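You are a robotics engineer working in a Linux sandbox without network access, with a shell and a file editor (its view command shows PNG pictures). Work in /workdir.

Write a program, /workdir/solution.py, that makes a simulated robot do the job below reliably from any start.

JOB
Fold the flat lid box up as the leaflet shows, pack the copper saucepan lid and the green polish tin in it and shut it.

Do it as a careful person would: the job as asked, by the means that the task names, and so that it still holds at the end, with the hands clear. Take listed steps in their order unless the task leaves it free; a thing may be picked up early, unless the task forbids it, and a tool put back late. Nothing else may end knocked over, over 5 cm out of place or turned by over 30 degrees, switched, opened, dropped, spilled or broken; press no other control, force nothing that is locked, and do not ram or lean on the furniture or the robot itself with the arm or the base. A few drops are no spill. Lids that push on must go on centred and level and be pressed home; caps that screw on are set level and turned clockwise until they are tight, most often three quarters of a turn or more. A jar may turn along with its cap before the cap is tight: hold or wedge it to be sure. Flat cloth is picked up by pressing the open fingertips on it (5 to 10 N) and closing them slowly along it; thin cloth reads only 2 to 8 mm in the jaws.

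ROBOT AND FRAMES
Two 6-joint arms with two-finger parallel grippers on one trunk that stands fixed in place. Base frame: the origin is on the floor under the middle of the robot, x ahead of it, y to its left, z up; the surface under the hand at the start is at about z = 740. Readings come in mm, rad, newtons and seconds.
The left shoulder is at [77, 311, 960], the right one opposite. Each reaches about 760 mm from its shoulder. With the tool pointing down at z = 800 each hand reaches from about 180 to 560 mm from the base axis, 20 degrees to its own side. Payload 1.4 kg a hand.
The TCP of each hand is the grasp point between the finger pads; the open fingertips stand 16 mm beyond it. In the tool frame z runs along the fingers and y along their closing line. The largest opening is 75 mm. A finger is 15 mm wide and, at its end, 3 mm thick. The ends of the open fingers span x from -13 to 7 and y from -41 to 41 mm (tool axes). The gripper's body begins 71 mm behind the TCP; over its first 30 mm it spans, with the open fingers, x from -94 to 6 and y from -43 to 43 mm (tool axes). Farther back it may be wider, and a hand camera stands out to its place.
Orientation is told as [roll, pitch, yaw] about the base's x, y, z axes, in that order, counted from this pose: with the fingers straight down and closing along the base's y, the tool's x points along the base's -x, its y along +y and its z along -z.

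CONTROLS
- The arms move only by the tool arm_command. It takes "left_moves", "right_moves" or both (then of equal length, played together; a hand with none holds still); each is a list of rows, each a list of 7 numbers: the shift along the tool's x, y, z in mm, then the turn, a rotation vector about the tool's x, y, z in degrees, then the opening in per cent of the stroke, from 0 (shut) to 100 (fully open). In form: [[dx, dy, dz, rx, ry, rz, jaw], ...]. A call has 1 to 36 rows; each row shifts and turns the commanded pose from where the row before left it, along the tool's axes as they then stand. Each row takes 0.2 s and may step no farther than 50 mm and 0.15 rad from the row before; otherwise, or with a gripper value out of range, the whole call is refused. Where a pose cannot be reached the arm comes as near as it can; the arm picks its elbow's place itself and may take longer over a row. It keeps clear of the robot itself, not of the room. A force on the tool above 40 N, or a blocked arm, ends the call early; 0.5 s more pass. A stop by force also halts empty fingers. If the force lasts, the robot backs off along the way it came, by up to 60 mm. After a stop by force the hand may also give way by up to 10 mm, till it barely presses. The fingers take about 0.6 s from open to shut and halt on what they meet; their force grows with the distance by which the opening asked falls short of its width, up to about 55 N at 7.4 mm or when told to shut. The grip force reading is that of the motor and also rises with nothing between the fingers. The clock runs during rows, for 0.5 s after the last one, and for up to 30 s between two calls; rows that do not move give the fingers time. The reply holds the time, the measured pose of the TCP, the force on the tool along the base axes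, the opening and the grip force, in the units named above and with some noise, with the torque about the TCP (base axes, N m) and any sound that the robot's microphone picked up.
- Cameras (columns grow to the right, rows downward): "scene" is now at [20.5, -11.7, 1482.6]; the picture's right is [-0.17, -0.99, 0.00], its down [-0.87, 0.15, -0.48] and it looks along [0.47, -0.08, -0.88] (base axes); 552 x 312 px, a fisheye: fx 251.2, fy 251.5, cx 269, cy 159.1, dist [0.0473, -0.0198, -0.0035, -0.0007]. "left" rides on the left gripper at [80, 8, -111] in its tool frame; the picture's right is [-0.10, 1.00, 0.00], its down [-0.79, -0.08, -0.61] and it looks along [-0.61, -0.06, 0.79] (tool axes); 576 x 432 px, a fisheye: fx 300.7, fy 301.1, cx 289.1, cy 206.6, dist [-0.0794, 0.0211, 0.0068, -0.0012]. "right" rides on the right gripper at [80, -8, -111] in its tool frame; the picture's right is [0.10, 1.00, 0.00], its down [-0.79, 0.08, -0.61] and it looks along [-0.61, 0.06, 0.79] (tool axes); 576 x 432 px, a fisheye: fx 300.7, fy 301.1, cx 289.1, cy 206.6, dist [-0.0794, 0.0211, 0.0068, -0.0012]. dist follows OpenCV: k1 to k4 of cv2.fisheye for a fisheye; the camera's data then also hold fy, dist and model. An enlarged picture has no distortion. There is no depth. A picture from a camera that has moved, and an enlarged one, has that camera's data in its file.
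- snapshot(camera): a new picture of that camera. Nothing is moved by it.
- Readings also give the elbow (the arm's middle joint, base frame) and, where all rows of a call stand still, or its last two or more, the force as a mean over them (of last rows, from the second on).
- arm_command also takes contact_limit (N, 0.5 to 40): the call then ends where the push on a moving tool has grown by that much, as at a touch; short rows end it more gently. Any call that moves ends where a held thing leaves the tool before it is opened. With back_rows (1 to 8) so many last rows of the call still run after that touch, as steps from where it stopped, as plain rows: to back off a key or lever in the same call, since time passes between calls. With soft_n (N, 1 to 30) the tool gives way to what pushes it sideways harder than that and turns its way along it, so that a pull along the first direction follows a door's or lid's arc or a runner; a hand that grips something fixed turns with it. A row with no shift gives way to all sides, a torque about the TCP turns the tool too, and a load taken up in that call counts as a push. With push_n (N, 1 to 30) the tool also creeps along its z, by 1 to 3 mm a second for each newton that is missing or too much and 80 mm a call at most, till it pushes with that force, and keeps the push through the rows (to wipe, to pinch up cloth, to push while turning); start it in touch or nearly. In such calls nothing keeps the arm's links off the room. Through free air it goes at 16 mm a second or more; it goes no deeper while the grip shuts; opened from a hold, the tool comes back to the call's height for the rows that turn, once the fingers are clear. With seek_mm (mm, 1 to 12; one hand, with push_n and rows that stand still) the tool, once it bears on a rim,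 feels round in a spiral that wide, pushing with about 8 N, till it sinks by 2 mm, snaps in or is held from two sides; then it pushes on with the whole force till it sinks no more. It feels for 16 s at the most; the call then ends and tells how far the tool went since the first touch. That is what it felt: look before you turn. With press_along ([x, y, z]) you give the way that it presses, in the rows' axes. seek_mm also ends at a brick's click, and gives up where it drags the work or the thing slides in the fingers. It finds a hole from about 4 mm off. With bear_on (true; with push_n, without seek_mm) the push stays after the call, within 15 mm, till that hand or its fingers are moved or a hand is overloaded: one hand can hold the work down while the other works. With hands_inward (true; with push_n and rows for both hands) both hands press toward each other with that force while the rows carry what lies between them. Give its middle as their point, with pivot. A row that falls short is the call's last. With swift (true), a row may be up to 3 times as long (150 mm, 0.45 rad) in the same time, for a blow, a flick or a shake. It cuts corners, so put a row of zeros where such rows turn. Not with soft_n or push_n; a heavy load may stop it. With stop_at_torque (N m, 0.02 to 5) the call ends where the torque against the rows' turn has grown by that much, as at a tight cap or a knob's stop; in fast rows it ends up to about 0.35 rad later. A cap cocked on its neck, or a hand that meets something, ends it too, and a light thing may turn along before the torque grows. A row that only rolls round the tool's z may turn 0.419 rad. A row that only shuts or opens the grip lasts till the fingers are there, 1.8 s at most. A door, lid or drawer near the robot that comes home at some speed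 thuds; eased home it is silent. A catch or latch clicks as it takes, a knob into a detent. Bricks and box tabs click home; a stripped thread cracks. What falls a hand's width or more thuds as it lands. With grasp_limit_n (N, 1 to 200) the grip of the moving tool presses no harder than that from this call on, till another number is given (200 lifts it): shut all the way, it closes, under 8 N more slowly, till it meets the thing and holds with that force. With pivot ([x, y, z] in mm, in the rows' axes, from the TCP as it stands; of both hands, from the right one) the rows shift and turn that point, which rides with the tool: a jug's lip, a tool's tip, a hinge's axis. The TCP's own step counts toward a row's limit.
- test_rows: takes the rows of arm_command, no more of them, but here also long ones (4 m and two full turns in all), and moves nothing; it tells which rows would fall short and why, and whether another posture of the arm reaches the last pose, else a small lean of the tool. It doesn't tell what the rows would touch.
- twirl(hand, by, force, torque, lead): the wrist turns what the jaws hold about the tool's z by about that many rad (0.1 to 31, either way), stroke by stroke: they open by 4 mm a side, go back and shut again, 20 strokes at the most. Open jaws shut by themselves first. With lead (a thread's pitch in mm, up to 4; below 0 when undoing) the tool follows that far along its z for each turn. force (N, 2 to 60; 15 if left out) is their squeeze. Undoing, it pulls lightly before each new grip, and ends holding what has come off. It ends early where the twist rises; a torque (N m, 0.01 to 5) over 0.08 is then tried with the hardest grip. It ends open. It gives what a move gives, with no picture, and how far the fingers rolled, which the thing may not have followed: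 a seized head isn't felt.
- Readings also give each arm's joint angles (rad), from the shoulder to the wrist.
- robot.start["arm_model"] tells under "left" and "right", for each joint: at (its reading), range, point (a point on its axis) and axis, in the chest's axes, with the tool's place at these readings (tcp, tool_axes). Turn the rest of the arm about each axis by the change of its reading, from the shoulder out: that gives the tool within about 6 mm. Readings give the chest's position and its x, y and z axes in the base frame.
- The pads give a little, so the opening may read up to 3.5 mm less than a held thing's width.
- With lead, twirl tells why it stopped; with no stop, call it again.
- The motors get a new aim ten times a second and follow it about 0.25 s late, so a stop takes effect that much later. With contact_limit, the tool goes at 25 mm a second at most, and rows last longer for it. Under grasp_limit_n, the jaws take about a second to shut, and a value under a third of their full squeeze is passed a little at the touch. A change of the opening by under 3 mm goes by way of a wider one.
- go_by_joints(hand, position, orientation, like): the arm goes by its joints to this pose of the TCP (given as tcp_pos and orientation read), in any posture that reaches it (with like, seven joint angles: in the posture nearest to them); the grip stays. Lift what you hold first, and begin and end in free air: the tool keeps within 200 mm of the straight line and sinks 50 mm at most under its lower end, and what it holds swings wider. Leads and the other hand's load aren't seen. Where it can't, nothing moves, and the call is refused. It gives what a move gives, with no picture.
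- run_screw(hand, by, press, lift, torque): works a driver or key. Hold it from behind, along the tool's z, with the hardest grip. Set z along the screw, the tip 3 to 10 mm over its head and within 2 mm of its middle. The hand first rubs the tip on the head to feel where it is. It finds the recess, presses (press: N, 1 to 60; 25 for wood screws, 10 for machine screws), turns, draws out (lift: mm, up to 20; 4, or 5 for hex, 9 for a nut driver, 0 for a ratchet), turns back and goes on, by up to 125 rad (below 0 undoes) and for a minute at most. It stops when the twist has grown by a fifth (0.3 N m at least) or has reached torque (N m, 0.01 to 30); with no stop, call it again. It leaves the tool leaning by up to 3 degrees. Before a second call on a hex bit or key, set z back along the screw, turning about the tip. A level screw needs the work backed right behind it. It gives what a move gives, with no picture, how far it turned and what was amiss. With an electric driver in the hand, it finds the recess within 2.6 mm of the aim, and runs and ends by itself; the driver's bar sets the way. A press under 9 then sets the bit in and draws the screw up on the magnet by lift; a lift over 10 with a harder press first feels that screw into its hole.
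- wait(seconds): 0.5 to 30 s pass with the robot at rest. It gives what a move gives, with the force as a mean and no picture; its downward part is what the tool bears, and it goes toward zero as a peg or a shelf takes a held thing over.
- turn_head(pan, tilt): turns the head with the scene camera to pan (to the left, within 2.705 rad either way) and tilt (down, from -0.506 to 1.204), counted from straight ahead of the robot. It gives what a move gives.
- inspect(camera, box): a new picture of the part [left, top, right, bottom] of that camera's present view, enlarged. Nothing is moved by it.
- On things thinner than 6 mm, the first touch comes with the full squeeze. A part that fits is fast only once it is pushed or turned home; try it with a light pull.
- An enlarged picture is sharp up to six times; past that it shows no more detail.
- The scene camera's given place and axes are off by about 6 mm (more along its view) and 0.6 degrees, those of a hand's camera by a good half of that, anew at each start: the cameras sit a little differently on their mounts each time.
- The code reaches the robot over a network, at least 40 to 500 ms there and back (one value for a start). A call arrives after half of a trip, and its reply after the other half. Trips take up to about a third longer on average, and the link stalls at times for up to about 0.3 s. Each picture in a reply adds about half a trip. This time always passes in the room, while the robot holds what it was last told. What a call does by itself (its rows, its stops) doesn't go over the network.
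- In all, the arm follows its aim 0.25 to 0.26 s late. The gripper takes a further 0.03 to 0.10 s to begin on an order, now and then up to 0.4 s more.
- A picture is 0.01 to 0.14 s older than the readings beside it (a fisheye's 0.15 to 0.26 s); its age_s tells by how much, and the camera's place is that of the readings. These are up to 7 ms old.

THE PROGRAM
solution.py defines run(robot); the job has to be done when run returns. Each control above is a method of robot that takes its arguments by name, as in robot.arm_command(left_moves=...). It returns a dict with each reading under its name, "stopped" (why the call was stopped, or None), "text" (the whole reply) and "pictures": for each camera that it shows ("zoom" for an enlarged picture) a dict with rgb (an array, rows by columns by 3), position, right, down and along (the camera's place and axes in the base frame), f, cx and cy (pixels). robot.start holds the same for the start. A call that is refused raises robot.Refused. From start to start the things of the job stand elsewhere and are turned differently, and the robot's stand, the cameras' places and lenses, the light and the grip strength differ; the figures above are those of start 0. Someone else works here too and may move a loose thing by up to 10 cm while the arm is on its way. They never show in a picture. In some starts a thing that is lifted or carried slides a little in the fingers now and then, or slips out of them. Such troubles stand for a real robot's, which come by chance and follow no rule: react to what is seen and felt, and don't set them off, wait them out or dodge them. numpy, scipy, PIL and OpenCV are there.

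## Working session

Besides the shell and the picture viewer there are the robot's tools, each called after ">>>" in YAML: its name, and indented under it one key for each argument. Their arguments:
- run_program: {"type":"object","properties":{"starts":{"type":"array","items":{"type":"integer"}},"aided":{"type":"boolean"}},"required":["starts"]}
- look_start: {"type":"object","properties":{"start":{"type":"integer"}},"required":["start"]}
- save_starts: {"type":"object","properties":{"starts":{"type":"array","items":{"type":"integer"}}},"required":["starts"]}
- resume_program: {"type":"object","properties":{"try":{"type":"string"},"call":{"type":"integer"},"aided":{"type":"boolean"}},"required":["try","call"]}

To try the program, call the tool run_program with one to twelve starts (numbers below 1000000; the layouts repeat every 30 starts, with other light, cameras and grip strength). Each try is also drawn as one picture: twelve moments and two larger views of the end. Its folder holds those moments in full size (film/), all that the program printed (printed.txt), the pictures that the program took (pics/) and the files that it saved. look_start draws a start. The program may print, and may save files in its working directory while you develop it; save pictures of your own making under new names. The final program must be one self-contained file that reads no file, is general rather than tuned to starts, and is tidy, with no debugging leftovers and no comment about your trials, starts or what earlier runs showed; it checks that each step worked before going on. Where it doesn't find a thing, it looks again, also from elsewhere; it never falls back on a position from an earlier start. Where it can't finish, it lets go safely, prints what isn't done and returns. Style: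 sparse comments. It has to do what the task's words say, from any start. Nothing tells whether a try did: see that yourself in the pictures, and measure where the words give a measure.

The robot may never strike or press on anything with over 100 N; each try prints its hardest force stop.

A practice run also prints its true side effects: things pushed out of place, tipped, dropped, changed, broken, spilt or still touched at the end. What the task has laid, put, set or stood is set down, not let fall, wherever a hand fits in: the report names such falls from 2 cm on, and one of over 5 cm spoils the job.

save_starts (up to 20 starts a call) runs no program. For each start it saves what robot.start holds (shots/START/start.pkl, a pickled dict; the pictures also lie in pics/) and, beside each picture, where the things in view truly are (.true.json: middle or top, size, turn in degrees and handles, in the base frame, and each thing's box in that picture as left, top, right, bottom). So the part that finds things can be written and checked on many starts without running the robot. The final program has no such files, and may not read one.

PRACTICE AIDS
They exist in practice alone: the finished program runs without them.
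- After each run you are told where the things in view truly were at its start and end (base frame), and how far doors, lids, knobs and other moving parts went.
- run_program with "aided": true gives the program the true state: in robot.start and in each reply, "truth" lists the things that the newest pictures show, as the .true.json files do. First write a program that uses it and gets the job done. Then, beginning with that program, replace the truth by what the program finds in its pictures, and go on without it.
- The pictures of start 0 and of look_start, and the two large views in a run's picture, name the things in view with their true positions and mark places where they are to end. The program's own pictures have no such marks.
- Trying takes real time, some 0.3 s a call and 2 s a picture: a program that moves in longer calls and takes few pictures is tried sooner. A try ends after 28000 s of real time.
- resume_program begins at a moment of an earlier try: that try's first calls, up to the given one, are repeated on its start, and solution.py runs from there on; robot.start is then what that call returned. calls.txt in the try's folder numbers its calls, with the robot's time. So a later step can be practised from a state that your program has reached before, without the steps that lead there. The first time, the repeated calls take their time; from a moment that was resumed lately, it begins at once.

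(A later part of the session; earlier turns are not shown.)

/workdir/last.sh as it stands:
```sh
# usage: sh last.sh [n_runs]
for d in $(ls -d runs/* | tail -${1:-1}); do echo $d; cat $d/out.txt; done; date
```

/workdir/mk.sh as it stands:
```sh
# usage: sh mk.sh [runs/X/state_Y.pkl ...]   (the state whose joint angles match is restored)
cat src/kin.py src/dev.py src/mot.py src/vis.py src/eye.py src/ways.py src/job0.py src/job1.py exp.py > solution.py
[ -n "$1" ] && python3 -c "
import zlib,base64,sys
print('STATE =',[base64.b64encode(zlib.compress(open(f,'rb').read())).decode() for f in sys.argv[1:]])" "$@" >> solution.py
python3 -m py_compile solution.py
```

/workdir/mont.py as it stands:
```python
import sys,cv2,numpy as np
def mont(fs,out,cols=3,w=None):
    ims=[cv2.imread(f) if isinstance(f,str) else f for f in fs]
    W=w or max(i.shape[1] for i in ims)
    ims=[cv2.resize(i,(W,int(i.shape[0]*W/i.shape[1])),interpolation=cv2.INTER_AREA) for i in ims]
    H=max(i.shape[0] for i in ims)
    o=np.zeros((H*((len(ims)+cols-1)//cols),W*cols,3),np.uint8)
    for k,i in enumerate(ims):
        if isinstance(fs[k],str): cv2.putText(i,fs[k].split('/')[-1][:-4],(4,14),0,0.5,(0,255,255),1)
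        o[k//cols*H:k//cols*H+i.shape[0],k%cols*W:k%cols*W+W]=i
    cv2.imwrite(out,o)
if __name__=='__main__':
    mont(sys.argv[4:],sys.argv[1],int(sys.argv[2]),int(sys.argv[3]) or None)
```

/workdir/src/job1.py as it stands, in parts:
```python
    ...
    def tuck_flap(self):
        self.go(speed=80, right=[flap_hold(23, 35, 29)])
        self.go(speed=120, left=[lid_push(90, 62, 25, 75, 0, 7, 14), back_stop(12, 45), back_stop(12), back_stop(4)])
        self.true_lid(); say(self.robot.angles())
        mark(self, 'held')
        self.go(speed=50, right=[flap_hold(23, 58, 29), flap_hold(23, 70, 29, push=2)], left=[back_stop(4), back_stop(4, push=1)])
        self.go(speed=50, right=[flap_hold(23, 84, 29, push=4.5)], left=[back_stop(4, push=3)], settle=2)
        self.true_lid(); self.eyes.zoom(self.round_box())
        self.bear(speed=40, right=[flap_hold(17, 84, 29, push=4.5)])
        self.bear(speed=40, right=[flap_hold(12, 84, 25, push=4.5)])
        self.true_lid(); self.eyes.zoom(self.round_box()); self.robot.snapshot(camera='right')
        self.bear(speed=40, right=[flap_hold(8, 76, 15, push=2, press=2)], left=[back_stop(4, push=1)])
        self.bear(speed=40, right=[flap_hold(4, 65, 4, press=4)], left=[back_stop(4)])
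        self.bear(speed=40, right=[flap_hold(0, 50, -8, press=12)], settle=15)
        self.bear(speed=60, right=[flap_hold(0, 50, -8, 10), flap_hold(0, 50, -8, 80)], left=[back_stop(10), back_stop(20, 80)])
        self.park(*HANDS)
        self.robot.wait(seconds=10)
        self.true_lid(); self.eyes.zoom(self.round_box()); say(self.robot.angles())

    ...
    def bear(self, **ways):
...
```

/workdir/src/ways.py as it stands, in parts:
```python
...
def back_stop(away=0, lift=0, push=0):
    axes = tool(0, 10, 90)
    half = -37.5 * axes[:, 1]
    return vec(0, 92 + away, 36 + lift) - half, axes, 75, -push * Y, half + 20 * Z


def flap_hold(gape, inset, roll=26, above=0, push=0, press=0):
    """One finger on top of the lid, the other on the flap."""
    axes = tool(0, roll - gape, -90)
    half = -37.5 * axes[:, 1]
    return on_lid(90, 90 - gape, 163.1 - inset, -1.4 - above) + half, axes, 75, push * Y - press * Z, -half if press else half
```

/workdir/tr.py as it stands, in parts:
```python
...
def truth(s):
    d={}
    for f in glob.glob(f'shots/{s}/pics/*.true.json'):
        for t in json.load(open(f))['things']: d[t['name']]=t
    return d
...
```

```bash
cd /workdir && sh last.sh
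```

```text
runs/051_start21
| 404,-13,0 y-12 t0 S-=89 S+=89 FE-=90 BE-=90 BE+=97 FW=90 WT=86 IW=94 BW=7 LID=47 W-=88 W+=90
234  l at [ 4.9 197.9 37.8] o0.0 g42 err [5 -2 3] F [0 1 1] r at [ 1 -121.7 40.2] o0.0 g38 err [1 -2 0] F [-5 -1 2]  | 404,-13,0 y-12 t0 S+=89 FE-=90 BE-=90 BE+=97 FW=90 WT=86 IW=94 BW=7 LID=47 W-=88 W+=90 FL=78
235  l at [ 1.2 147.9 20.5] o0.0 g42 err [1 -2 1] F [4 2 -4] r at [-1.1 -92.2 42.2] o0.0 g38 err [-1 -1 2] F [-2 -1 3]  | 404,-14,0 BW=9 LID=52
236  l at [-1 125.5 45.4] o25.0 g0 err [3 5 -4] F [3 5 -3] r at [-1.3 -90.8 41.1] o0.0 g37 err [0 -4 -3] F [-5 -5 2]  | 405,-13,2 t1 S-=89 BE-=92 WT=85 BW=44 LID=71
238  l at [1 83.9 49.8] o54.5 g0 err [2 -1 2] F [-4 0 -0] r at [-2 -91 41.8] o0.0 g37 err [-0 -4 -3] F [-2 -2 0]  | 404,-11,0 y-11 t0 BE-=89 BE+=89 IW=95 BW=85 LID=69 W+=89 FL=78
240  l at [4 67.1 55.9] o75.0 g0 err [2 -2 4] F [-5 1 1] r at [-0.4 -92.1 42.2] o0.0 g37 err [1 -2 -0] F [-1 -0 2]  | 404,-10,0 LID=68
242  r at [ 0.2 -56.4 142.2] o74.6 g0 err [1 -1 1] F [-5 -4 -2]  | S-=89
== MARK ajar call 243 time 436.1 | 404,-10,0 y-11 t0 S-=89 S+=89 BE-=89 BE+=89 FW=90 WT=85 IW=95 BW=85 LID=68 W-=88 W+=89 FL=78
244  r at [ 0.8 -68.9 105.6] o74.6 g0 err [1 -1 2] F [1 1 2]  | FE-=90 BW=86 LID=72
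245  l at [ 1.1 131.2 33.2] o75.0 g0 err [1 -2 4] F [-5 2 2]  |
| 404,-10,0 y-11 t0 S+=89 FE-=90 BE-=89 BE+=89 FW=90 WT=85 IW=95 BW=86 LID=72 W-=88 W+=89 FL=78
== MARK held call 246 time 440.1 | 404,-10,0 y-11 t0 S+=89 FE-=90 BE-=89 BE+=89 FW=90 WT=85 IW=95 BW=86 LID=72 W-=88 W+=89 FL=78
247  l at [ 0.8 127.6 31.6] o74.9 g0 err [1 -0 2] F [-3 2 1] r at [-0.8 -36.3 92.4] o74.6 g1 err [-0 -6 1] F [-5 -6 0]  | 405,-8,0 LID=73 FL=90
248  l at [ 1.1 126.1 32.2] o74.6 g0 err [2 6 1] F [-5 3 -1] r at [-0.7 -22.1 88.3] o74.8 g1 err [-1 -12 0] F [-3 -6 1] gap44 | 405,-7,1 FL=117
251  r at [-0.6 -25.1 74.2] o74.8 g2 err [-1 -12 -4] F [4 1 1] gap50 | LID=79 FL=116
252  r at [-0.7 -27.2 68.8] o74.8 g2 err [-1 -12 -2] F [4 1 0] gap52 | 405,-6,1 BW=87 LID=81 FL=115
256  l at [ 1.3 127 31.6] o75.0 g0 err [2 0 2] F [3 0 1] r at [-0.4 -29.1 69.6] o75.0 g2 err [-1 6 5] F [-2 -4 3]  | 405,-7,0 LID=80 FL=113
257  l at [ 1.8 128.3 31.9] o75.0 g0 err [2 -1 2] F [-3 0 0] r at [-1.5 -30.9 72.4] o75.1 g3 err [-2 24 11] F [1 0 13]  | BW=86 LID=79 FL=115
258  r at [-3.1 -29.3 71.2] o75.1 g3 err [-6 44 18] F [1 -1 24]  | 405,-6,9 t6 BW=87 LID=84 FL=116
259  l at [ 4 181.1 109.3] o75.0 g0 err [2 -1 -0] F [-0 -1 -2] r at [ 0.6 -31.6 141.2] o74.6 g0 err [-1 -1 -2] F [0 -0 -2]  | 396,-42,0 t0 BW=84 LID=66 FL=78
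| 396,-42,0 y-11 t0 FE-=90 FW=90 WT=85 IW=95 FL=78
== MARK end call 263 time 458.4 | 396,-42,0 y-11 t0 FE-=90 FW=90 WT=85 IW=95 FL=78
real time 40.53472828865051 calls 263
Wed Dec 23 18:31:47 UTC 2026
```

```bash
cd /workdir
python3 - <<'E'
s=open('src/job1.py').read()
a=s.index("        self.bear(speed=40, right=[flap_hold(8, 76"); b=s.index("        self.bear(speed=40, right=[flap_hold(0, 50, -8, press=12)]")
s=s[:a]+'''        self.bear(speed=40, right=[flap_hold(12, 70, 21), flap_hold(11, 50, 18)], left=[back_stop(4)])
        self.bear(speed=40, right=[flap_hold(8, 35, 8), flap_hold(2, 30, -5)], left=[back_stop(6)])
'''+s[b:]
s=s.replace("flap_hold(0, 50, -8, press=12)","flap_hold(0, 30, -8, press=7)").replace("flap_hold(0, 50, -8","flap_hold(0, 30, -8").replace("23, 84, 29, push=4.5","23, 80, 29, push=4").replace("17, 84, 29, push=4.5","17, 80, 29, push=4").replace("12, 84, 25, push=4.5","12, 80, 25, push=4")
open('src/job1.py','w').write(s)
E
cat > exp.py <<'E'


def go(job, a, robot):
    job.tuck_flap()
E
sh mk.sh runs/051_start21/state_ajar.pkl
```

```text
(no output)
```

>>> resume_program:
  try: "051_start21"
  call: 243
  aided: true

```text
start 21: the program ran to its end; ended at 471 s after 21 calls; force stops 0; side effects: none; picture: runs/052_start21/film.png
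truly, at the start (base frame, mm): flat lid box middle [379.0, -1.0, 741.0], turned -12.0 degrees; copper saucepan lid middle [353.0, 476.0, 755.0], turned -112.0 degrees; flat lid box inside top [380.0, 1.0, 743.0], turned -12.0 degrees; green polish tin middle [512.0, -229.0, 749.0], turned -179.0 degrees; flat lid box inner wall middle [344.0, -173.0, 741.0], turned to -0.0 degrees (shut 90.0, open 0.0); flat lid box wall top middle [350.0, -143.0, 741.0], turned to -0.0 degrees (shut 90.0, open 0.0); flat lid box left lid wing middle [309.0, 245.0, 741.0], turned to 0.0 degrees (shut 90.0, open 0.0); flat lid box lid flap middle [445.0, 320.0, 741.0], turned to 0.0 degrees (shut 90.0, open 0.0); flat lid box front wall middle [357.0, -113.0, 741.0], turned to -0.0 degrees (shut 90.0, open 0.0); flat lid box left front ear middle [230.0, -85.0, 741.0], turned to -0.0 degrees (shut 90.0, open 0.0); flat lid box right front ear middle [483.0, -137.0, 741.0], turned to -0.0 degrees (shut 90.0, open 0.0); flat lid box lid middle [424.0, 218.0, 741.0], turned to 0.0 degrees (shut 90.0, open 0.0); flat lid box left back ear middle [276.0, 135.0, 741.0], turned to 0.0 degrees (shut 90.0, open 0.0)
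truly, at the end (base frame, mm): flat lid box middle [399.0, -35.0, 741.0], turned -11.0 degrees; copper saucepan lid middle [347.0, 483.0, 755.0], turned -112.0 degrees; flat lid box inside top [400.0, -33.0, 743.0], turned -11.0 degrees; green polish tin middle [512.0, -229.0, 749.0], turned -179.0 degrees; flat lid box wall top middle [384.0, -117.0, 797.0], turned to 84.6 degrees (shut 90.0, open 0.0); flat lid box front wall middle [383.0, -120.0, 769.0], turned to 89.5 degrees (shut 90.0, open 0.0); flat lid box left front ear middle [313.0, -103.0, 769.0], turned to 89.6 degrees (shut 90.0, open 0.0); flat lid box inner wall middle [384.0, -113.0, 770.0], turned to 94.6 degrees (shut 90.0, open 0.0); flat lid box lid flap middle [385.0, -109.0, 770.0], turned to 86.3 degrees (shut 90.0, open 0.0); flat lid box left back ear middle [344.0, 61.0, 769.0], turned to 89.5 degrees (shut 90.0, open 0.0)
truly, parts that move: flat lid box inner wall turns from 90 (shut) to 0 (open) degrees: -0 at the start, -0 to 94.6 on the way, 94.6 at the end; flat lid box wall top turns from 90 (shut) to 0 (open) degrees: -0 at the start, -0 to 85.5 on the way, 84.6 at the end; flat lid box left lid wing turns from 90 (shut) to 0 (open) degrees: 0 at the start, 0 to 88.3 on the way, 88.1 at the end; flat lid box lid flap turns from 90 (shut) to 0 (open) degrees: 0 at the start, 0 to 113.7 on the way, 86.3 at the end; flat lid box front wall turns from 90 (shut) to 0 (open) degrees: -0 at the start, -0 to 90.4 on the way, 89.5 at the end; flat lid box left front ear turns from 90 (shut) to 0 (open) degrees: -0 at the start, -0 to 90 on the way, 89.6 at the end; flat lid box right front ear turns from 90 (shut) to 0 (open) degrees: -0 at the start, -0 to -0 on the way, -0 at the end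; flat lid box lid turns from 90 (shut) to 0 (open) degrees: 0 at the start, 0 to 93.5 on the way, 93.5 at the end
```

```bash
cd /workdir && sh last.sh; ls runs/052_start21/pics | tail -4
```

```text
runs/052_start21
245  r at [ 0.8 -69 105.7] o74.6 g0 err [1 -1 2] F [1 1 2]  | 404,-10,0 y-11 t0 S+=89 FE-=90 BE-=89 BE+=89 FW=90 WT=85 IW=95 BW=86 LID=72 W-=88 W+=89 FL=78
246  l at [ 1.9 131.1 33.5] o75.0 g0 err [2 -2 4] F [-1 1 1]  |
| 404,-10,0 y-11 t0 S+=89 FE-=90 BE-=89 BE+=89 FW=90 WT=85 IW=95 BW=86 LID=72 W-=88 W+=89 FL=78
== MARK held call 247 time 441.2 | 404,-10,0 y-11 t0 S+=89 FE-=90 BE-=89 BE+=89 FW=90 WT=85 IW=95 BW=86 LID=72 W-=88 W+=89 FL=78
248  l at [ 1.4 127.8 33.1] o74.9 g0 err [2 0 3] F [3 0 1] r at [-1.1 -36 92.6] o74.6 g1 err [-1 -5 1] F [4 2 1]  | 405,-8,0 FL=91
249  l at [ 1 127.2 32.6] o74.8 g0 err [2 5 2] F [-4 2 0] r at [-0.6 -23.5 90 ] o74.8 g1 err [-0 -10 1] F [-6 -8 0] gap49 | 405,-9,0 FL=112
252  r at [-0.8 -26.6 76.5] o74.6 g1 err [-1 -9 -2] F [5 4 -1] gap55 | 405,-8,0 LID=78 FL=114
253  r at [-0.9 -27.6 69.3] o74.6 g0 err [-1 -8 -2] F [4 3 -0] gap57 | BW=87 LID=81
257  l at [ 3.7 144.8 31.7] o75.0 g0 err [2 -2 2] F [0 1 2] r at [ 1.1 -46.5 74.9] o74.6 g0 err [-0 1 -0] F [-2 -0 -0]  | 400,-23,0 LID=82 FL=93
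258  l at [ 2.9 157.4 32.1] o75.0 g0 err [3 -3 3] F [-1 -1 0] r at [ 1.1 -56.6 68.5] o74.6 g0 err [1 2 1] F [-4 -4 1]  | 399,-35,0 BW=88 LID=90 FL=90
259  r at [ 1.6 -58.7 60.1] o74.6 g0 err [-1 2 2] F [-4 -3 2]  | S+=90 BE-=92 BE+=92 BW=89 LID=93 FL=87
260  l at [ 2.2 173.2 109.8] o75.0 g0 err [2 -1 0] F [0 -1 -2] r at [-0.1 -59.6 141.3] o74.6 g0 err [-0 -1 -2] F [1 -1 -3]  | BE-=90 BE+=90 BW=88 LID=94 FL=86
| 399,-35,0 y-11 t0 FE-=90 BE-=90 FW=90 WT=85 IW=95 FL=86
== MARK end call 264 time 460.0 | 399,-35,0 y-11 t0 FE-=90 BE-=90 FW=90 WT=85 IW=95 FL=86
real time 30.016999006271362 calls 264
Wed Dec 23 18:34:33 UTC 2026
318_scene.json
318_scene.png
319_zoom.json
319_zoom.png
```

```bash
cd /workdir
python3 mont.py /tmp/a.png 3 420 runs/052_start21/pics/*_zoom.png
```

```text
(no output)
```

View /tmp/a.png

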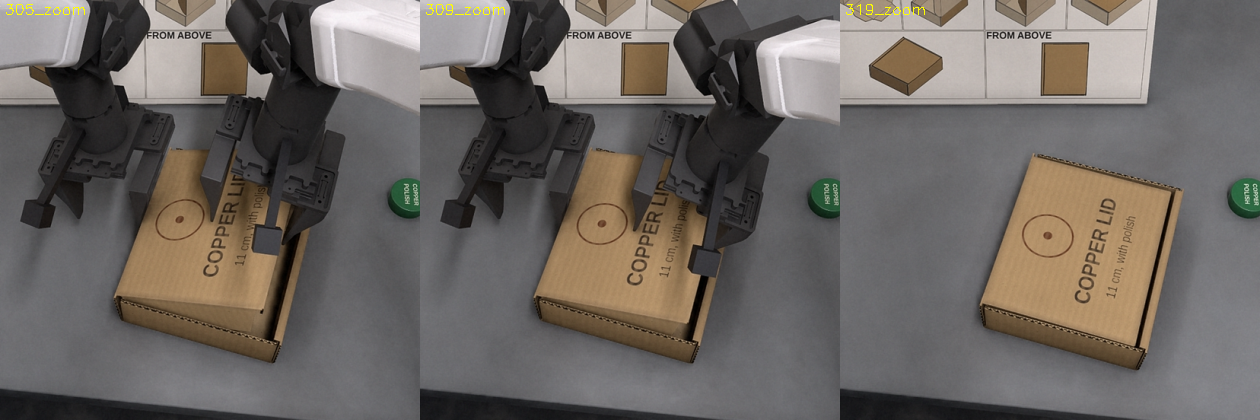

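```bash
cd /workdir && cat tr.py ortho.py | head -40; python3 - <<'E'
exec(open('tr.py').read())
for s in range(30):
    t=truth(s)
    f=lambda n:(tuple(int(k) for k in t[n]['centre'][:2])+(int(t[n]['yaw']),)) if n in t else None
    print(s,f('flat lid box'),f('copper saucepan lid')[:2],f('green polish tin')[:2],f('leaflet'),[n for n in t if not n.startswith('flat') and n not in('leaflet','copper saucepan lid','green polish tin')])
print({n:t[n] for n in t if not n.startswith('flat lid box ') or 'inside' in n})
E
python3 mont.py /tmp/a.png 4 400 $(for s in 0 1 2 3 5 9 12 15 18 20 24 27; do echo shots/$s/pics/*scene.png; done)
```

```text
import json,glob
def truth(s):
    d={}
    for f in glob.glob(f'shots/{s}/pics/*.true.json'):
        for t in json.load(open(f))['things']: d[t['name']]=t
    return d
if __name__=='__main__':
  import pickle
  for s in range(30):
    d=truth(s); st=pickle.load(open(f'shots/{s}/start.pkl','rb'))
    print('---',s, st['left_tcp_pos'], st['right_tcp_pos'], st['chest position'], st['head pan, tilt'])
    for n,t in d.items():
        if 'moves' not in t: print('  ',n,t.get('centre',t.get('top')),t['size'],t['yaw'],t.get('foot_top_z'))
import sys,pickle
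for f in ('kin','mot','vis','eye'): exec(open(f'src/{f}.py').read())
ims=[]
for s in map(int,sys.argv[1:]):
    st=pickle.load(open(f'shots/{s}/start.pkl','rb')); cam=Camera(st['pictures']['scene'])
    gx,gy=np.meshgrid(np.arange(900,100,-3.5),np.arange(750,-650,-3.5),indexing='ij')
    im=sample(cam.rgb,cam.project(np.stack([gx,gy,0*gx+TABLE],-1))).copy()
    for p in flat_outline(390,-20,-5)[0]: im[int((900-p[0])/3.5),int((750-p[1])/3.5)]=(255,0,0)
    cv2.putText(im,str(s),(5,20),0,0.7,(255,255,0),2); ims.append(im)
cv2.imwrite('pics/b.png',np.vstack([np.hstack(ims[i:i+4]) for i in range(0,len(ims),4)])[...,::-1])
--- 0 [341.7, 506.4, 952.3] [334.8, -209.0, 951.7] [0.0, 0.0, 960.0] [-0.173, 1.075]
   flat lid box [452.0, -106.0, 741.0] [203.0, 173.0, 3.0] 11.0 [740.0, 743.0]
   copper saucepan lid [599.0, 430.0, 755.0] [110.0, 107.0, 30.0] -57.0 [740.0, 770.0]
   flat lid box inside [452.0, -104.0, 743.0] [176.0, 136.0] 11.0 None
   green polish tin [643.0, -286.0, 749.0] [48.0, 48.0, 18.0] -33.0 [740.0, 758.0]
--- 1 [306.5, 549.2, 952.1] [321.0, -96.8, 951.9] [-0.1, 0.1, 959.9] [0.368, 1.192]
   flat lid box [333.0, -13.0, 741.0] [203.0, 173.0, 3.0] -8.0 [740.0, 743.0]
   copper saucepan lid [421.0, 488.0, 755.0] [110.0, 107.0, 30.0] -132.0 [740.0, 770.0]
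   flat lid box inside [333.0, -11.0, 743.0] [176.0, 136.0] -8.0 None
   green polish tin [524.0, -278.0, 749.0] [48.0, 48.0, 18.0] 120.0 [740.0, 758.0]
--- 2 [272.4, 22.2, 952.0] [324.2, -225.6, 952.0] [-0.2, -0.0, 960.0] [-0.337, 1.201]
   flat lid box [457.0, -174.0, 741.0] [203.0, 173.0, 3.0] 34.0 [740.0, 743.0]
   copper saucepan lid [578.0, 359.0, 755.0] [110.0, 107.0, 30.0] -129.0 [740.0, 770.0]
   flat lid box inside [456.0, -172.0, 743.0] [176.0, 136.0] 34.0 None
   green polish tin [411.0, -450.0, 749.0] [48.0, 48.0, 18.0] -179.0 [740.0, 758.0]
--- 3 [277.3, 577.2, 952.1] [289.8, -419.6, 951.1] [0.0, -0.1, 959.8] [-0.08, 0.644]
   flat lid box [491.0, 97.0, 741.0] [203.0, 173.0, 3.0] -1.0 [740.0, 743.0]
   copper saucepan lid [557.0, 531.0, 755.0] [110.0, 107.0, 30.0] -41.0 [740.0, 770.0]
   flat lid box inside [491.0, 98.0, 743.0] [176.0, 136.0] -1.0 None
   green polish tin [393.0, -323.0, 749.0] [48.0, 48.0, 18.0] 76.0 [740.0, 758.0]
--- 4 [251.2, 468.6, 1006.9] [355.9, -170.5, 952.0] [-0.2, 0.1, 960.0] [0.319, 1.201]
   flat lid box [435.0, 12.0, 741.0] [203.0, 173.0, 3.0] 16.0 [740.0, 743.0]
   copper saucepan lid [413.0, 445.0, 755.0] [110.0, 107.0, 30.0] -160.0 [740.0, 770.0]
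   flat lid box inside [435.0, 14.0, 743.0] [176.0, 136.0] 16.0 None
   green polish tin [550.0, -381.0, 749.0] [48.0, 48.0, 18.0] -140.0 [740.0, 758.0]
--- 5 [293.4, 265.3, 951.6] [270.9, -32.7, 952.3] [-0.1, 0.0, 959.9] [0.096, 1.201]
   flat lid box [399.0, 105.0, 741.0] [203.0, 173.0, 3.0] 27.0 [740.0, 743.0]
   copper saucepan lid [507.0, 529.0, 755.0] [110.0, 107.0, 30.0] 114.0 [740.0, 770.0]
   flat lid box inside [398.0, 107.0, 743.0] [176.0, 136.0] 27.0 None
   green polish tin [354.0, -139.0, 749.0] [48.0, 48.0, 18.0] 67.0 [740.0, 758.0]
--- 6 [286.9, 421.4, 987.7] [341.5, -244.3, 980.1] [0.1, 0.1, 960.0] [0.398, 0.852]
   flat lid box [364.0, -111.0, 741.0] [203.0, 173.0, 3.0] 8.0 [740.0, 743.0]
   copper saucepan lid [351.0, 386.0, 755.0] [110.0, 107.0, 30.0] -89.0 [740.0, 770.0]
   flat lid box inside [364.0, -110.0, 743.0] [176.0, 136.0] 8.0 None
   green polish tin [282.0, -383.0, 749.0] [48.0, 48.0, 18.0] -31.0 [740.0, 758.0]
--- 7 [307.8, 246.9, 951.9] [289.8, -413.5, 986.0] [-0.1, 0.1, 959.9] [0.19, 1.044]
   flat lid box [410.0, 31.0, 741.0] [203.0, 173.0, 3.0] -24.0 [740.0, 743.0]
   copper saucepan lid [441.0, 558.0, 755.0] [110.0, 107.0, 30.0] 12.0 [740.0, 770.0]
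   flat lid box inside [411.0, 33.0, 743.0] [176.0, 136.0] -24.0 None
   green polish tin [308.0, -210.0, 749.0] [48.0, 48.0, 18.0] 103.0 [740.0, 758.0]
--- 8 [288.3, 167.4, 1023.7] [322.7, -87.1, 952.0] [-0.0, -0.1, 960.0] [0.183, 0.972]
   flat lid box [476.0, 86.0, 741.0] [203.0, 173.0, 3.0] -11.0 [740.0, 743.0]
   copper saucepan lid [428.0, 511.0, 755.0] [110.0, 107.0, 30.0] 98.0 [740.0, 770.0]
   flat lid box inside [477.0, 88.0, 743.0] [176.0, 136.0] -11.0 None
   green polish tin [494.0, -330.0, 749.0] [48.0, 48.0, 18.0] 39.0 [740.0, 758.0]
--- 9 [255.4, 468.9, 1012.9] [334.3, -516.1, 951.3] [-0.0, 0.1, 959.9] [-0.145, 0.941]
   flat lid box [509.0, 12.0, 741.0] [203.0, 173.0, 3.0] 28.0 [740.0, 743.0]
   copper saucepan lid [724.0, 340.0, 755.0] [110.0, 107.0, 30.0] -136.0 [740.0, 770.0]
   flat lid box inside [508.0, 13.0, 743.0] [176.0, 136.0] 28.0 None
   green polish tin [601.0, -287.0, 749.0] [48.0, 48.0, 18.0] 64.0 [740.0, 758.0]
--- 10 [334.8, 307.8, 951.8] [295.8, -403.0, 948.9] [-0.0, 0.0, 960.1] [0.677, 0.894]
   flat lid box [429.0, 107.0, 741.0] [203.0, 173.0, 3.0] -27.0 [740.0, 743.0]
   copper saucepan lid [361.0, 495.0, 755.0] [110.0, 107.0, 30.0] -86.0 [740.0, 770.0]
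   flat lid box inside [430.0, 108.0, 743.0] [176.0, 136.0] -27.0 None
   green polish tin [478.0, -234.0, 749.0] [48.0, 48.0, 18.0] -94.0 [740.0, 758.0]
--- 11 [325.8, 223.2, 990.3] [350.6, -494.5, 952.3] [0.2, -0.3, 959.9] [0.257, 0.74]
   flat lid box [431.0, 17.0, 741.0] [203.0, 173.0, 3.0] -10.0 [740.0, 743.0]
   copper saucepan lid [451.0, 428.0, 755.0] [110.0, 107.0, 30.0] -159.0 [740.0, 770.0]
   flat lid box inside [431.0, 19.0, 743.0] [176.0, 136.0] -10.0 None
   green polish tin [602.0, -223.0, 749.0] [48.0, 48.0, 18.0] 65.0 [740.0, 758.0]
--- 12 [226.3, 495.9, 989.7] [325.8, -80.1, 951.9] [0.0, 0.1, 960.0] [0.319, 1.162]
   flat lid box [491.0, 71.0, 741.0] [203.0, 173.0, 3.0] -1.0 [740.0, 743.0]
   copper saucepan lid [427.0, 512.0, 755.0] [110.0, 107.0, 30.0] -132.0 [740.0, 770.0]
   flat lid box inside [492.0, 73.0, 743.0] [176.0, 136.0] -1.0 None
   green polish tin [422.0, -285.0, 749.0] [48.0, 48.0, 18.0] -172.0 [740.0, 758.0]
--- 13 [257.0, 88.1, 995.5] [320.0, -95.6, 952.0] [-0.1, 0.0, 960.0] [-0.047, 1.045]
   flat lid box [326.0, -13.0, 741.0] [203.0, 173.0, 3.0] 14.0 [740.0, 743.0]
   copper saucepan lid [329.0, 412.0, 755.0] [110.0, 107.0, 30.0] 5.0 [740.0, 770.0]
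   flat lid box inside [325.0, -12.0, 743.0] [176.0, 136.0] 14.0 None
   green polish tin [259.0, -358.0, 749.0] [48.0, 48.0, 18.0] 58.0 [740.0, 758.0]
--- 14 [215.0, 508.4, 990.8] [272.8, -22.7, 952.2] [-0.1, 0.0, 960.1] [0.225, 0.859]
   flat lid box [363.0, 100.0, 741.0] [203.0, 173.0, 3.0] 7.0 [740.0, 743.0]
   copper saucepan lid [516.0, 495.0, 755.0] [110.0, 107.0, 30.0] -5.0 [740.0, 770.0]
   flat lid box inside [363.0, 101.0, 743.0] [176.0, 136.0] 7.0 None
   green polish tin [385.0, -284.0, 749.0] [48.0, 48.0, 18.0] 93.0 [740.0, 758.0]
--- 15 [289.9, 417.1, 1002.6] [223.4, -502.1, 999.7] [0.1, -0.2, 959.9] [0.199, 1.201]
   flat lid box [471.0, -157.0, 741.0] [203.0, 173.0, 3.0] -17.0 [740.0, 743.0]
   copper saucepan lid [429.0, 416.0, 755.0] [110.0, 107.0, 30.0] -58.0 [740.0, 770.0]
   flat lid box inside [472.0, -155.0, 743.0] [176.0, 136.0] -17.0 None
   green polish tin [554.0, -455.0, 749.0] [48.0, 48.0, 18.0] 112.0 [740.0, 758.0]
--- 16 [372.9, 455.3, 950.1] [268.7, -587.6, 952.6] [0.2, 0.0, 960.0] [0.201, 1.201]
   flat lid box [449.0, -150.0, 741.0] [203.0, 173.0, 3.0] 28.0 [740.0, 743.0]
   copper saucepan lid [377.0, 382.0, 755.0] [110.0, 107.0, 30.0] 116.0 [740.0, 770.0]
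   flat lid box inside [448.0, -148.0, 743.0] [176.0, 136.0] 28.0 None
   green polish tin [553.0, -483.0, 749.0] [48.0, 48.0, 18.0] 15.0 [740.0, 758.0]
--- 17 [280.5, 437.0, 951.2] [293.2, -158.8, 989.9] [-0.1, -0.0, 960.3] [0.082, 1.056]
   flat lid box [412.0, -109.0, 741.0] [203.0, 173.0, 3.0] 16.0 [740.0, 743.0]
   copper saucepan lid [407.0, 410.0, 755.0] [110.0, 107.0, 30.0] 61.0 [740.0, 770.0]
   flat lid box inside [411.0, -108.0, 743.0] [176.0, 136.0] 16.0 None
   green polish tin [407.0, -403.0, 749.0] [48.0, 48.0, 18.0] 111.0 [740.0, 758.0]
--- 18 [249.9, 593.7, 952.2] [269.1, -49.3, 951.8] [0.0, 0.0, 960.0] [0.377, 1.169]
   flat lid box [479.0, 108.0, 741.0] [203.0, 173.0, 3.0] 6.0 [740.0, 743.0]
   copper saucepan lid [607.0, 599.0, 755.0] [110.0, 107.0, 30.0] -127.0 [740.0, 770.0]
   flat lid box inside [479.0, 110.0, 743.0] [176.0, 136.0] 6.0 None
   green polish tin [436.0, -167.0, 749.0] [48.0, 48.0, 18.0] 66.0 [740.0, 758.0]
--- 19 [322.6, 534.3, 952.3] [310.5, -122.0, 987.0] [-0.1, -0.1, 960.0] [0.15, 0.703]
   flat lid box [504.0, -27.0, 741.0] [203.0, 173.0, 3.0] 33.0 [740.0, 743.0]
   copper saucepan lid [455.0, 443.0, 755.0] [110.0, 107.0, 30.0] 86.0 [740.0, 770.0]
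   flat lid box inside [503.0, -26.0, 743.0] [176.0, 136.0] 33.0 None
   green polish tin [562.0, -337.0, 749.0] [48.0, 48.0, 18.0] -51.0 [740.0, 758.0]
--- 20 [322.0, 228.4, 951.7] [355.0, -483.1, 950.7] [-0.1, 0.0, 960.1] [-0.182, 1.201]
   flat lid box [486.0, 41.0, 741.0] [203.0, 173.0, 3.0] 18.0 [740.0, 743.0]
   copper saucepan lid [504.0, 495.0, 755.0] [110.0, 107.0, 30.0] 114.0 [740.0, 770.0]
   flat lid box inside [485.0, 42.0, 743.0] [176.0, 136.0] 18.0 None
   green polish tin [505.0, -271.0, 749.0] [48.0, 48.0, 18.0] -50.0 [740.0, 758.0]
--- 21 [238.8, 484.6, 1014.1] [280.0, -437.8, 950.8] [0.0, -0.0, 960.1] [0.393, 1.201]
   flat lid box [379.0, -1.0, 741.0] [203.0, 173.0, 3.0] -12.0 [740.0, 743.0]
   copper saucepan lid [353.0, 476.0, 755.0] [110.0, 107.0, 30.0] -112.0 [740.0, 770.0]
   flat lid box inside [380.0, 1.0, 743.0] [176.0, 136.0] -12.0 None
   green polish tin [512.0, -229.0, 749.0] [48.0, 48.0, 18.0] -179.0 [740.0, 758.0]
--- 22 [305.9, 137.9, 983.0] [362.2, -157.2, 952.0] [-0.2, -0.1, 960.2] [-0.154, 1.133]
   flat lid box [360.0, 1.0, 741.0] [203.0, 173.0, 3.0] 5.0 [740.0, 743.0]
   copper saucepan lid [578.0, 376.0, 755.0] [110.0, 107.0, 30.0] 148.0 [740.0, 770.0]
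   flat lid box inside [360.0, 2.0, 743.0] [176.0, 136.0] 5.0 None
   green polish tin [387.0, -323.0, 749.0] [48.0, 48.0, 18.0] -176.0 [740.0, 758.0]
--- 23 [243.8, 598.4, 952.6] [384.8, -429.5, 947.6] [0.1, 0.1, 960.0] [0.412, 1.201]
   flat lid box [483.0, 128.0, 741.0] [203.0, 173.0, 3.0] -11.0 [740.0, 743.0]
   copper saucepan lid [396.0, 625.0, 755.0] [110.0, 107.0, 30.0] -84.0 [740.0, 770.0]
   flat lid box inside [483.0, 129.0, 743.0] [176.0, 136.0] -11.0 None
   green polish tin [371.0, -277.0, 749.0] [48.0, 48.0, 18.0] -165.0 [740.0, 758.0]
--- 24 [261.5, 457.7, 998.9] [302.9, -140.2, 978.2] [-0.2, 0.1, 959.8] [0.096, 0.616]
   flat lid box [505.0, -10.0, 741.0] [203.0, 173.0, 3.0] 29.0 [740.0, 743.0]
   copper saucepan lid [604.0, 366.0, 755.0] [110.0, 107.0, 30.0] 104.0 [740.0, 770.0]
   flat lid box inside [505.0, -9.0, 743.0] [176.0, 136.0] 29.0 None
   green polish tin [466.0, -371.0, 749.0] [48.0, 48.0, 18.0] 124.0 [740.0, 758.0]
--- 25 [342.4, 198.4, 952.0] [333.1, -517.8, 951.8] [0.1, -0.1, 959.9] [0.452, 0.838]
   flat lid box [478.0, -24.0, 741.0] [203.0, 173.0, 3.0] 7.0 [740.0, 743.0]
   copper saucepan lid [453.0, 441.0, 755.0] [110.0, 107.0, 30.0] 28.0 [740.0, 770.0]
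   flat lid box inside [478.0, -23.0, 743.0] [176.0, 136.0] 7.0 None
   green polish tin [624.0, -309.0, 749.0] [48.0, 48.0, 18.0] 98.0 [740.0, 758.0]
--- 26 [288.6, 167.5, 990.6] [277.3, -442.7, 952.0] [0.0, 0.0, 960.1] [0.374, 0.981]
   flat lid box [456.0, -29.0, 741.0] [203.0, 173.0, 3.0] -6.0 [740.0, 743.0]
   copper saucepan lid [444.0, 472.0, 755.0] [110.0, 107.0, 30.0] -147.0 [740.0, 770.0]
   flat lid box inside [456.0, -28.0, 743.0] [176.0, 136.0] -6.0 None
   green polish tin [592.0, -218.0, 749.0] [48.0, 48.0, 18.0] 67.0 [740.0, 758.0]
--- 27 [276.8, 440.2, 1011.8] [299.9, -146.3, 994.5] [-0.2, -0.0, 960.0] [-0.349, 1.007]
   flat lid box [475.0, -92.0, 741.0] [203.0, 173.0, 3.0] 33.0 [740.0, 743.0]
   copper saucepan lid [475.0, 375.0, 755.0] [110.0, 107.0, 30.0] -99.0 [740.0, 770.0]
   flat lid box inside [474.0, -90.0, 743.0] [176.0, 136.0] 33.0 None
   green polish tin [580.0, -361.0, 749.0] [48.0, 48.0, 18.0] -69.0 [740.0, 758.0]
--- 28 [363.5, 470.6, 950.0] [364.9, -209.7, 952.3] [-0.0, 0.0, 959.9] [-0.124, 1.056]
   flat lid box [505.0, -107.0, 741.0] [203.0, 173.0, 3.0] 21.0 [740.0, 743.0]
   copper saucepan lid [415.0, 317.0, 755.0] [110.0, 107.0, 30.0] -73.0 [740.0, 770.0]
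   flat lid box inside [504.0, -106.0, 743.0] [176.0, 136.0] 21.0 None
   green polish tin [433.0, -440.0, 749.0] [48.0, 48.0, 18.0] 29.0 [740.0, 758.0]
--- 29 [342.4, 506.1, 952.8] [361.4, -159.7, 952.0] [-0.0, 0.0, 959.9] [0.26, 0.929]
   flat lid box [417.0, -74.0, 741.0] [203.0, 173.0, 3.0] -6.0 [740.0, 743.0]
   copper saucepan lid [493.0, 387.0, 755.0] [110.0, 107.0, 30.0] -112.0 [740.0, 770.0]
   flat lid box inside [417.0, -73.0, 743.0] [176.0, 136.0] -6.0 None
   green polish tin [474.0, -357.0, 749.0] [48.0, 48.0, 18.0] -135.0 [740.0, 758.0]
0 (452, -106, 11) (599, 430) (643, -286) None []
1 (333, -13, -8) (421, 488) (524, -278) None []
2 (457, -174, 34) (578, 359) (411, -450) None []
3 (491, 97, -1) (557, 531) (393, -323) None []
4 (435, 12, 16) (413, 445) (550, -381) None []
5 (399, 105, 27) (507, 529) (354, -139) None []
6 (364, -111, 8) (351, 386) (282, -383) None []
7 (410, 31, -24) (441, 558) (308, -210) None []
8 (476, 86, -11) (428, 511) (494, -330) None []
9 (509, 12, 28) (724, 340) (601, -287) None []
10 (429, 107, -27) (361, 495) (478, -234) None []
11 (431, 17, -10) (451, 428) (602, -223) None []
12 (491, 71, -1) (427, 512) (422, -285) None []
13 (326, -13, 14) (329, 412) (259, -358) None []
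14 (363, 100, 7) (516, 495) (385, -284) None []
15 (471, -157, -17) (429, 416) (554, -455) None []
16 (449, -150, 28) (377, 382) (553, -483) None []
17 (412, -109, 16) (407, 410) (407, -403) None []
18 (479, 108, 6) (607, 599) (436, -167) None []
19 (504, -27, 33) (455, 443) (562, -337) None []
20 (486, 41, 18) (504, 495) (505, -271) None []
21 (379, -1, -12) (353, 476) (512, -229) None []
22 (360, 1, 5) (578, 376) (387, -323) None []
23 (483, 128, -11) (396, 625) (371, -277) None []
24 (505, -10, 29) (604, 366) (466, -371) None []
25 (478, -24, 7) (453, 441) (624, -309) None []
26 (456, -29, -6) (444, 472) (592, -218) None []
27 (475, -92, 33) (475, 375) (580, -361) None []
28 (505, -107, 21) (415, 317) (433, -440) None []
29 (417, -74, -6) (493, 387) (474, -357) None []
{'flat lid box': {'name': 'flat lid box', 'centre': [417.0, -74.0, 741.0], 'size': [203.0, 173.0, 3.0], 'yaw': -6.0, 'tilt': 0, 'foot_top_z': [740.0, 743.0], 'box': [-33, 113, 45, 221]}, 'copper saucepan lid': {'name': 'copper saucepan lid', 'centre': [493.0, 387.0, 755.0], 'size': [110.0, 107.0, 30.0], 'yaw': -112.0, 'tilt': 0, 'foot_top_z': [740.0, 770.0], 'box': [162, 157, 238, 220]}, 'flat lid box inside': {'name': 'flat lid box inside', 'top': [417.0, -73.0, 743.0], 'size': [176.0, 136.0], 'yaw': -6.0}, 'green polish tin': {'name': 'green polish tin', 'centre': [474.0, -357.0, 749.0], 'size': [48.0, 48.0, 18.0], 'yaw': -135.0, 'tilt': 0, 'foot_top_z': [740.0, 758.0]}}
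```

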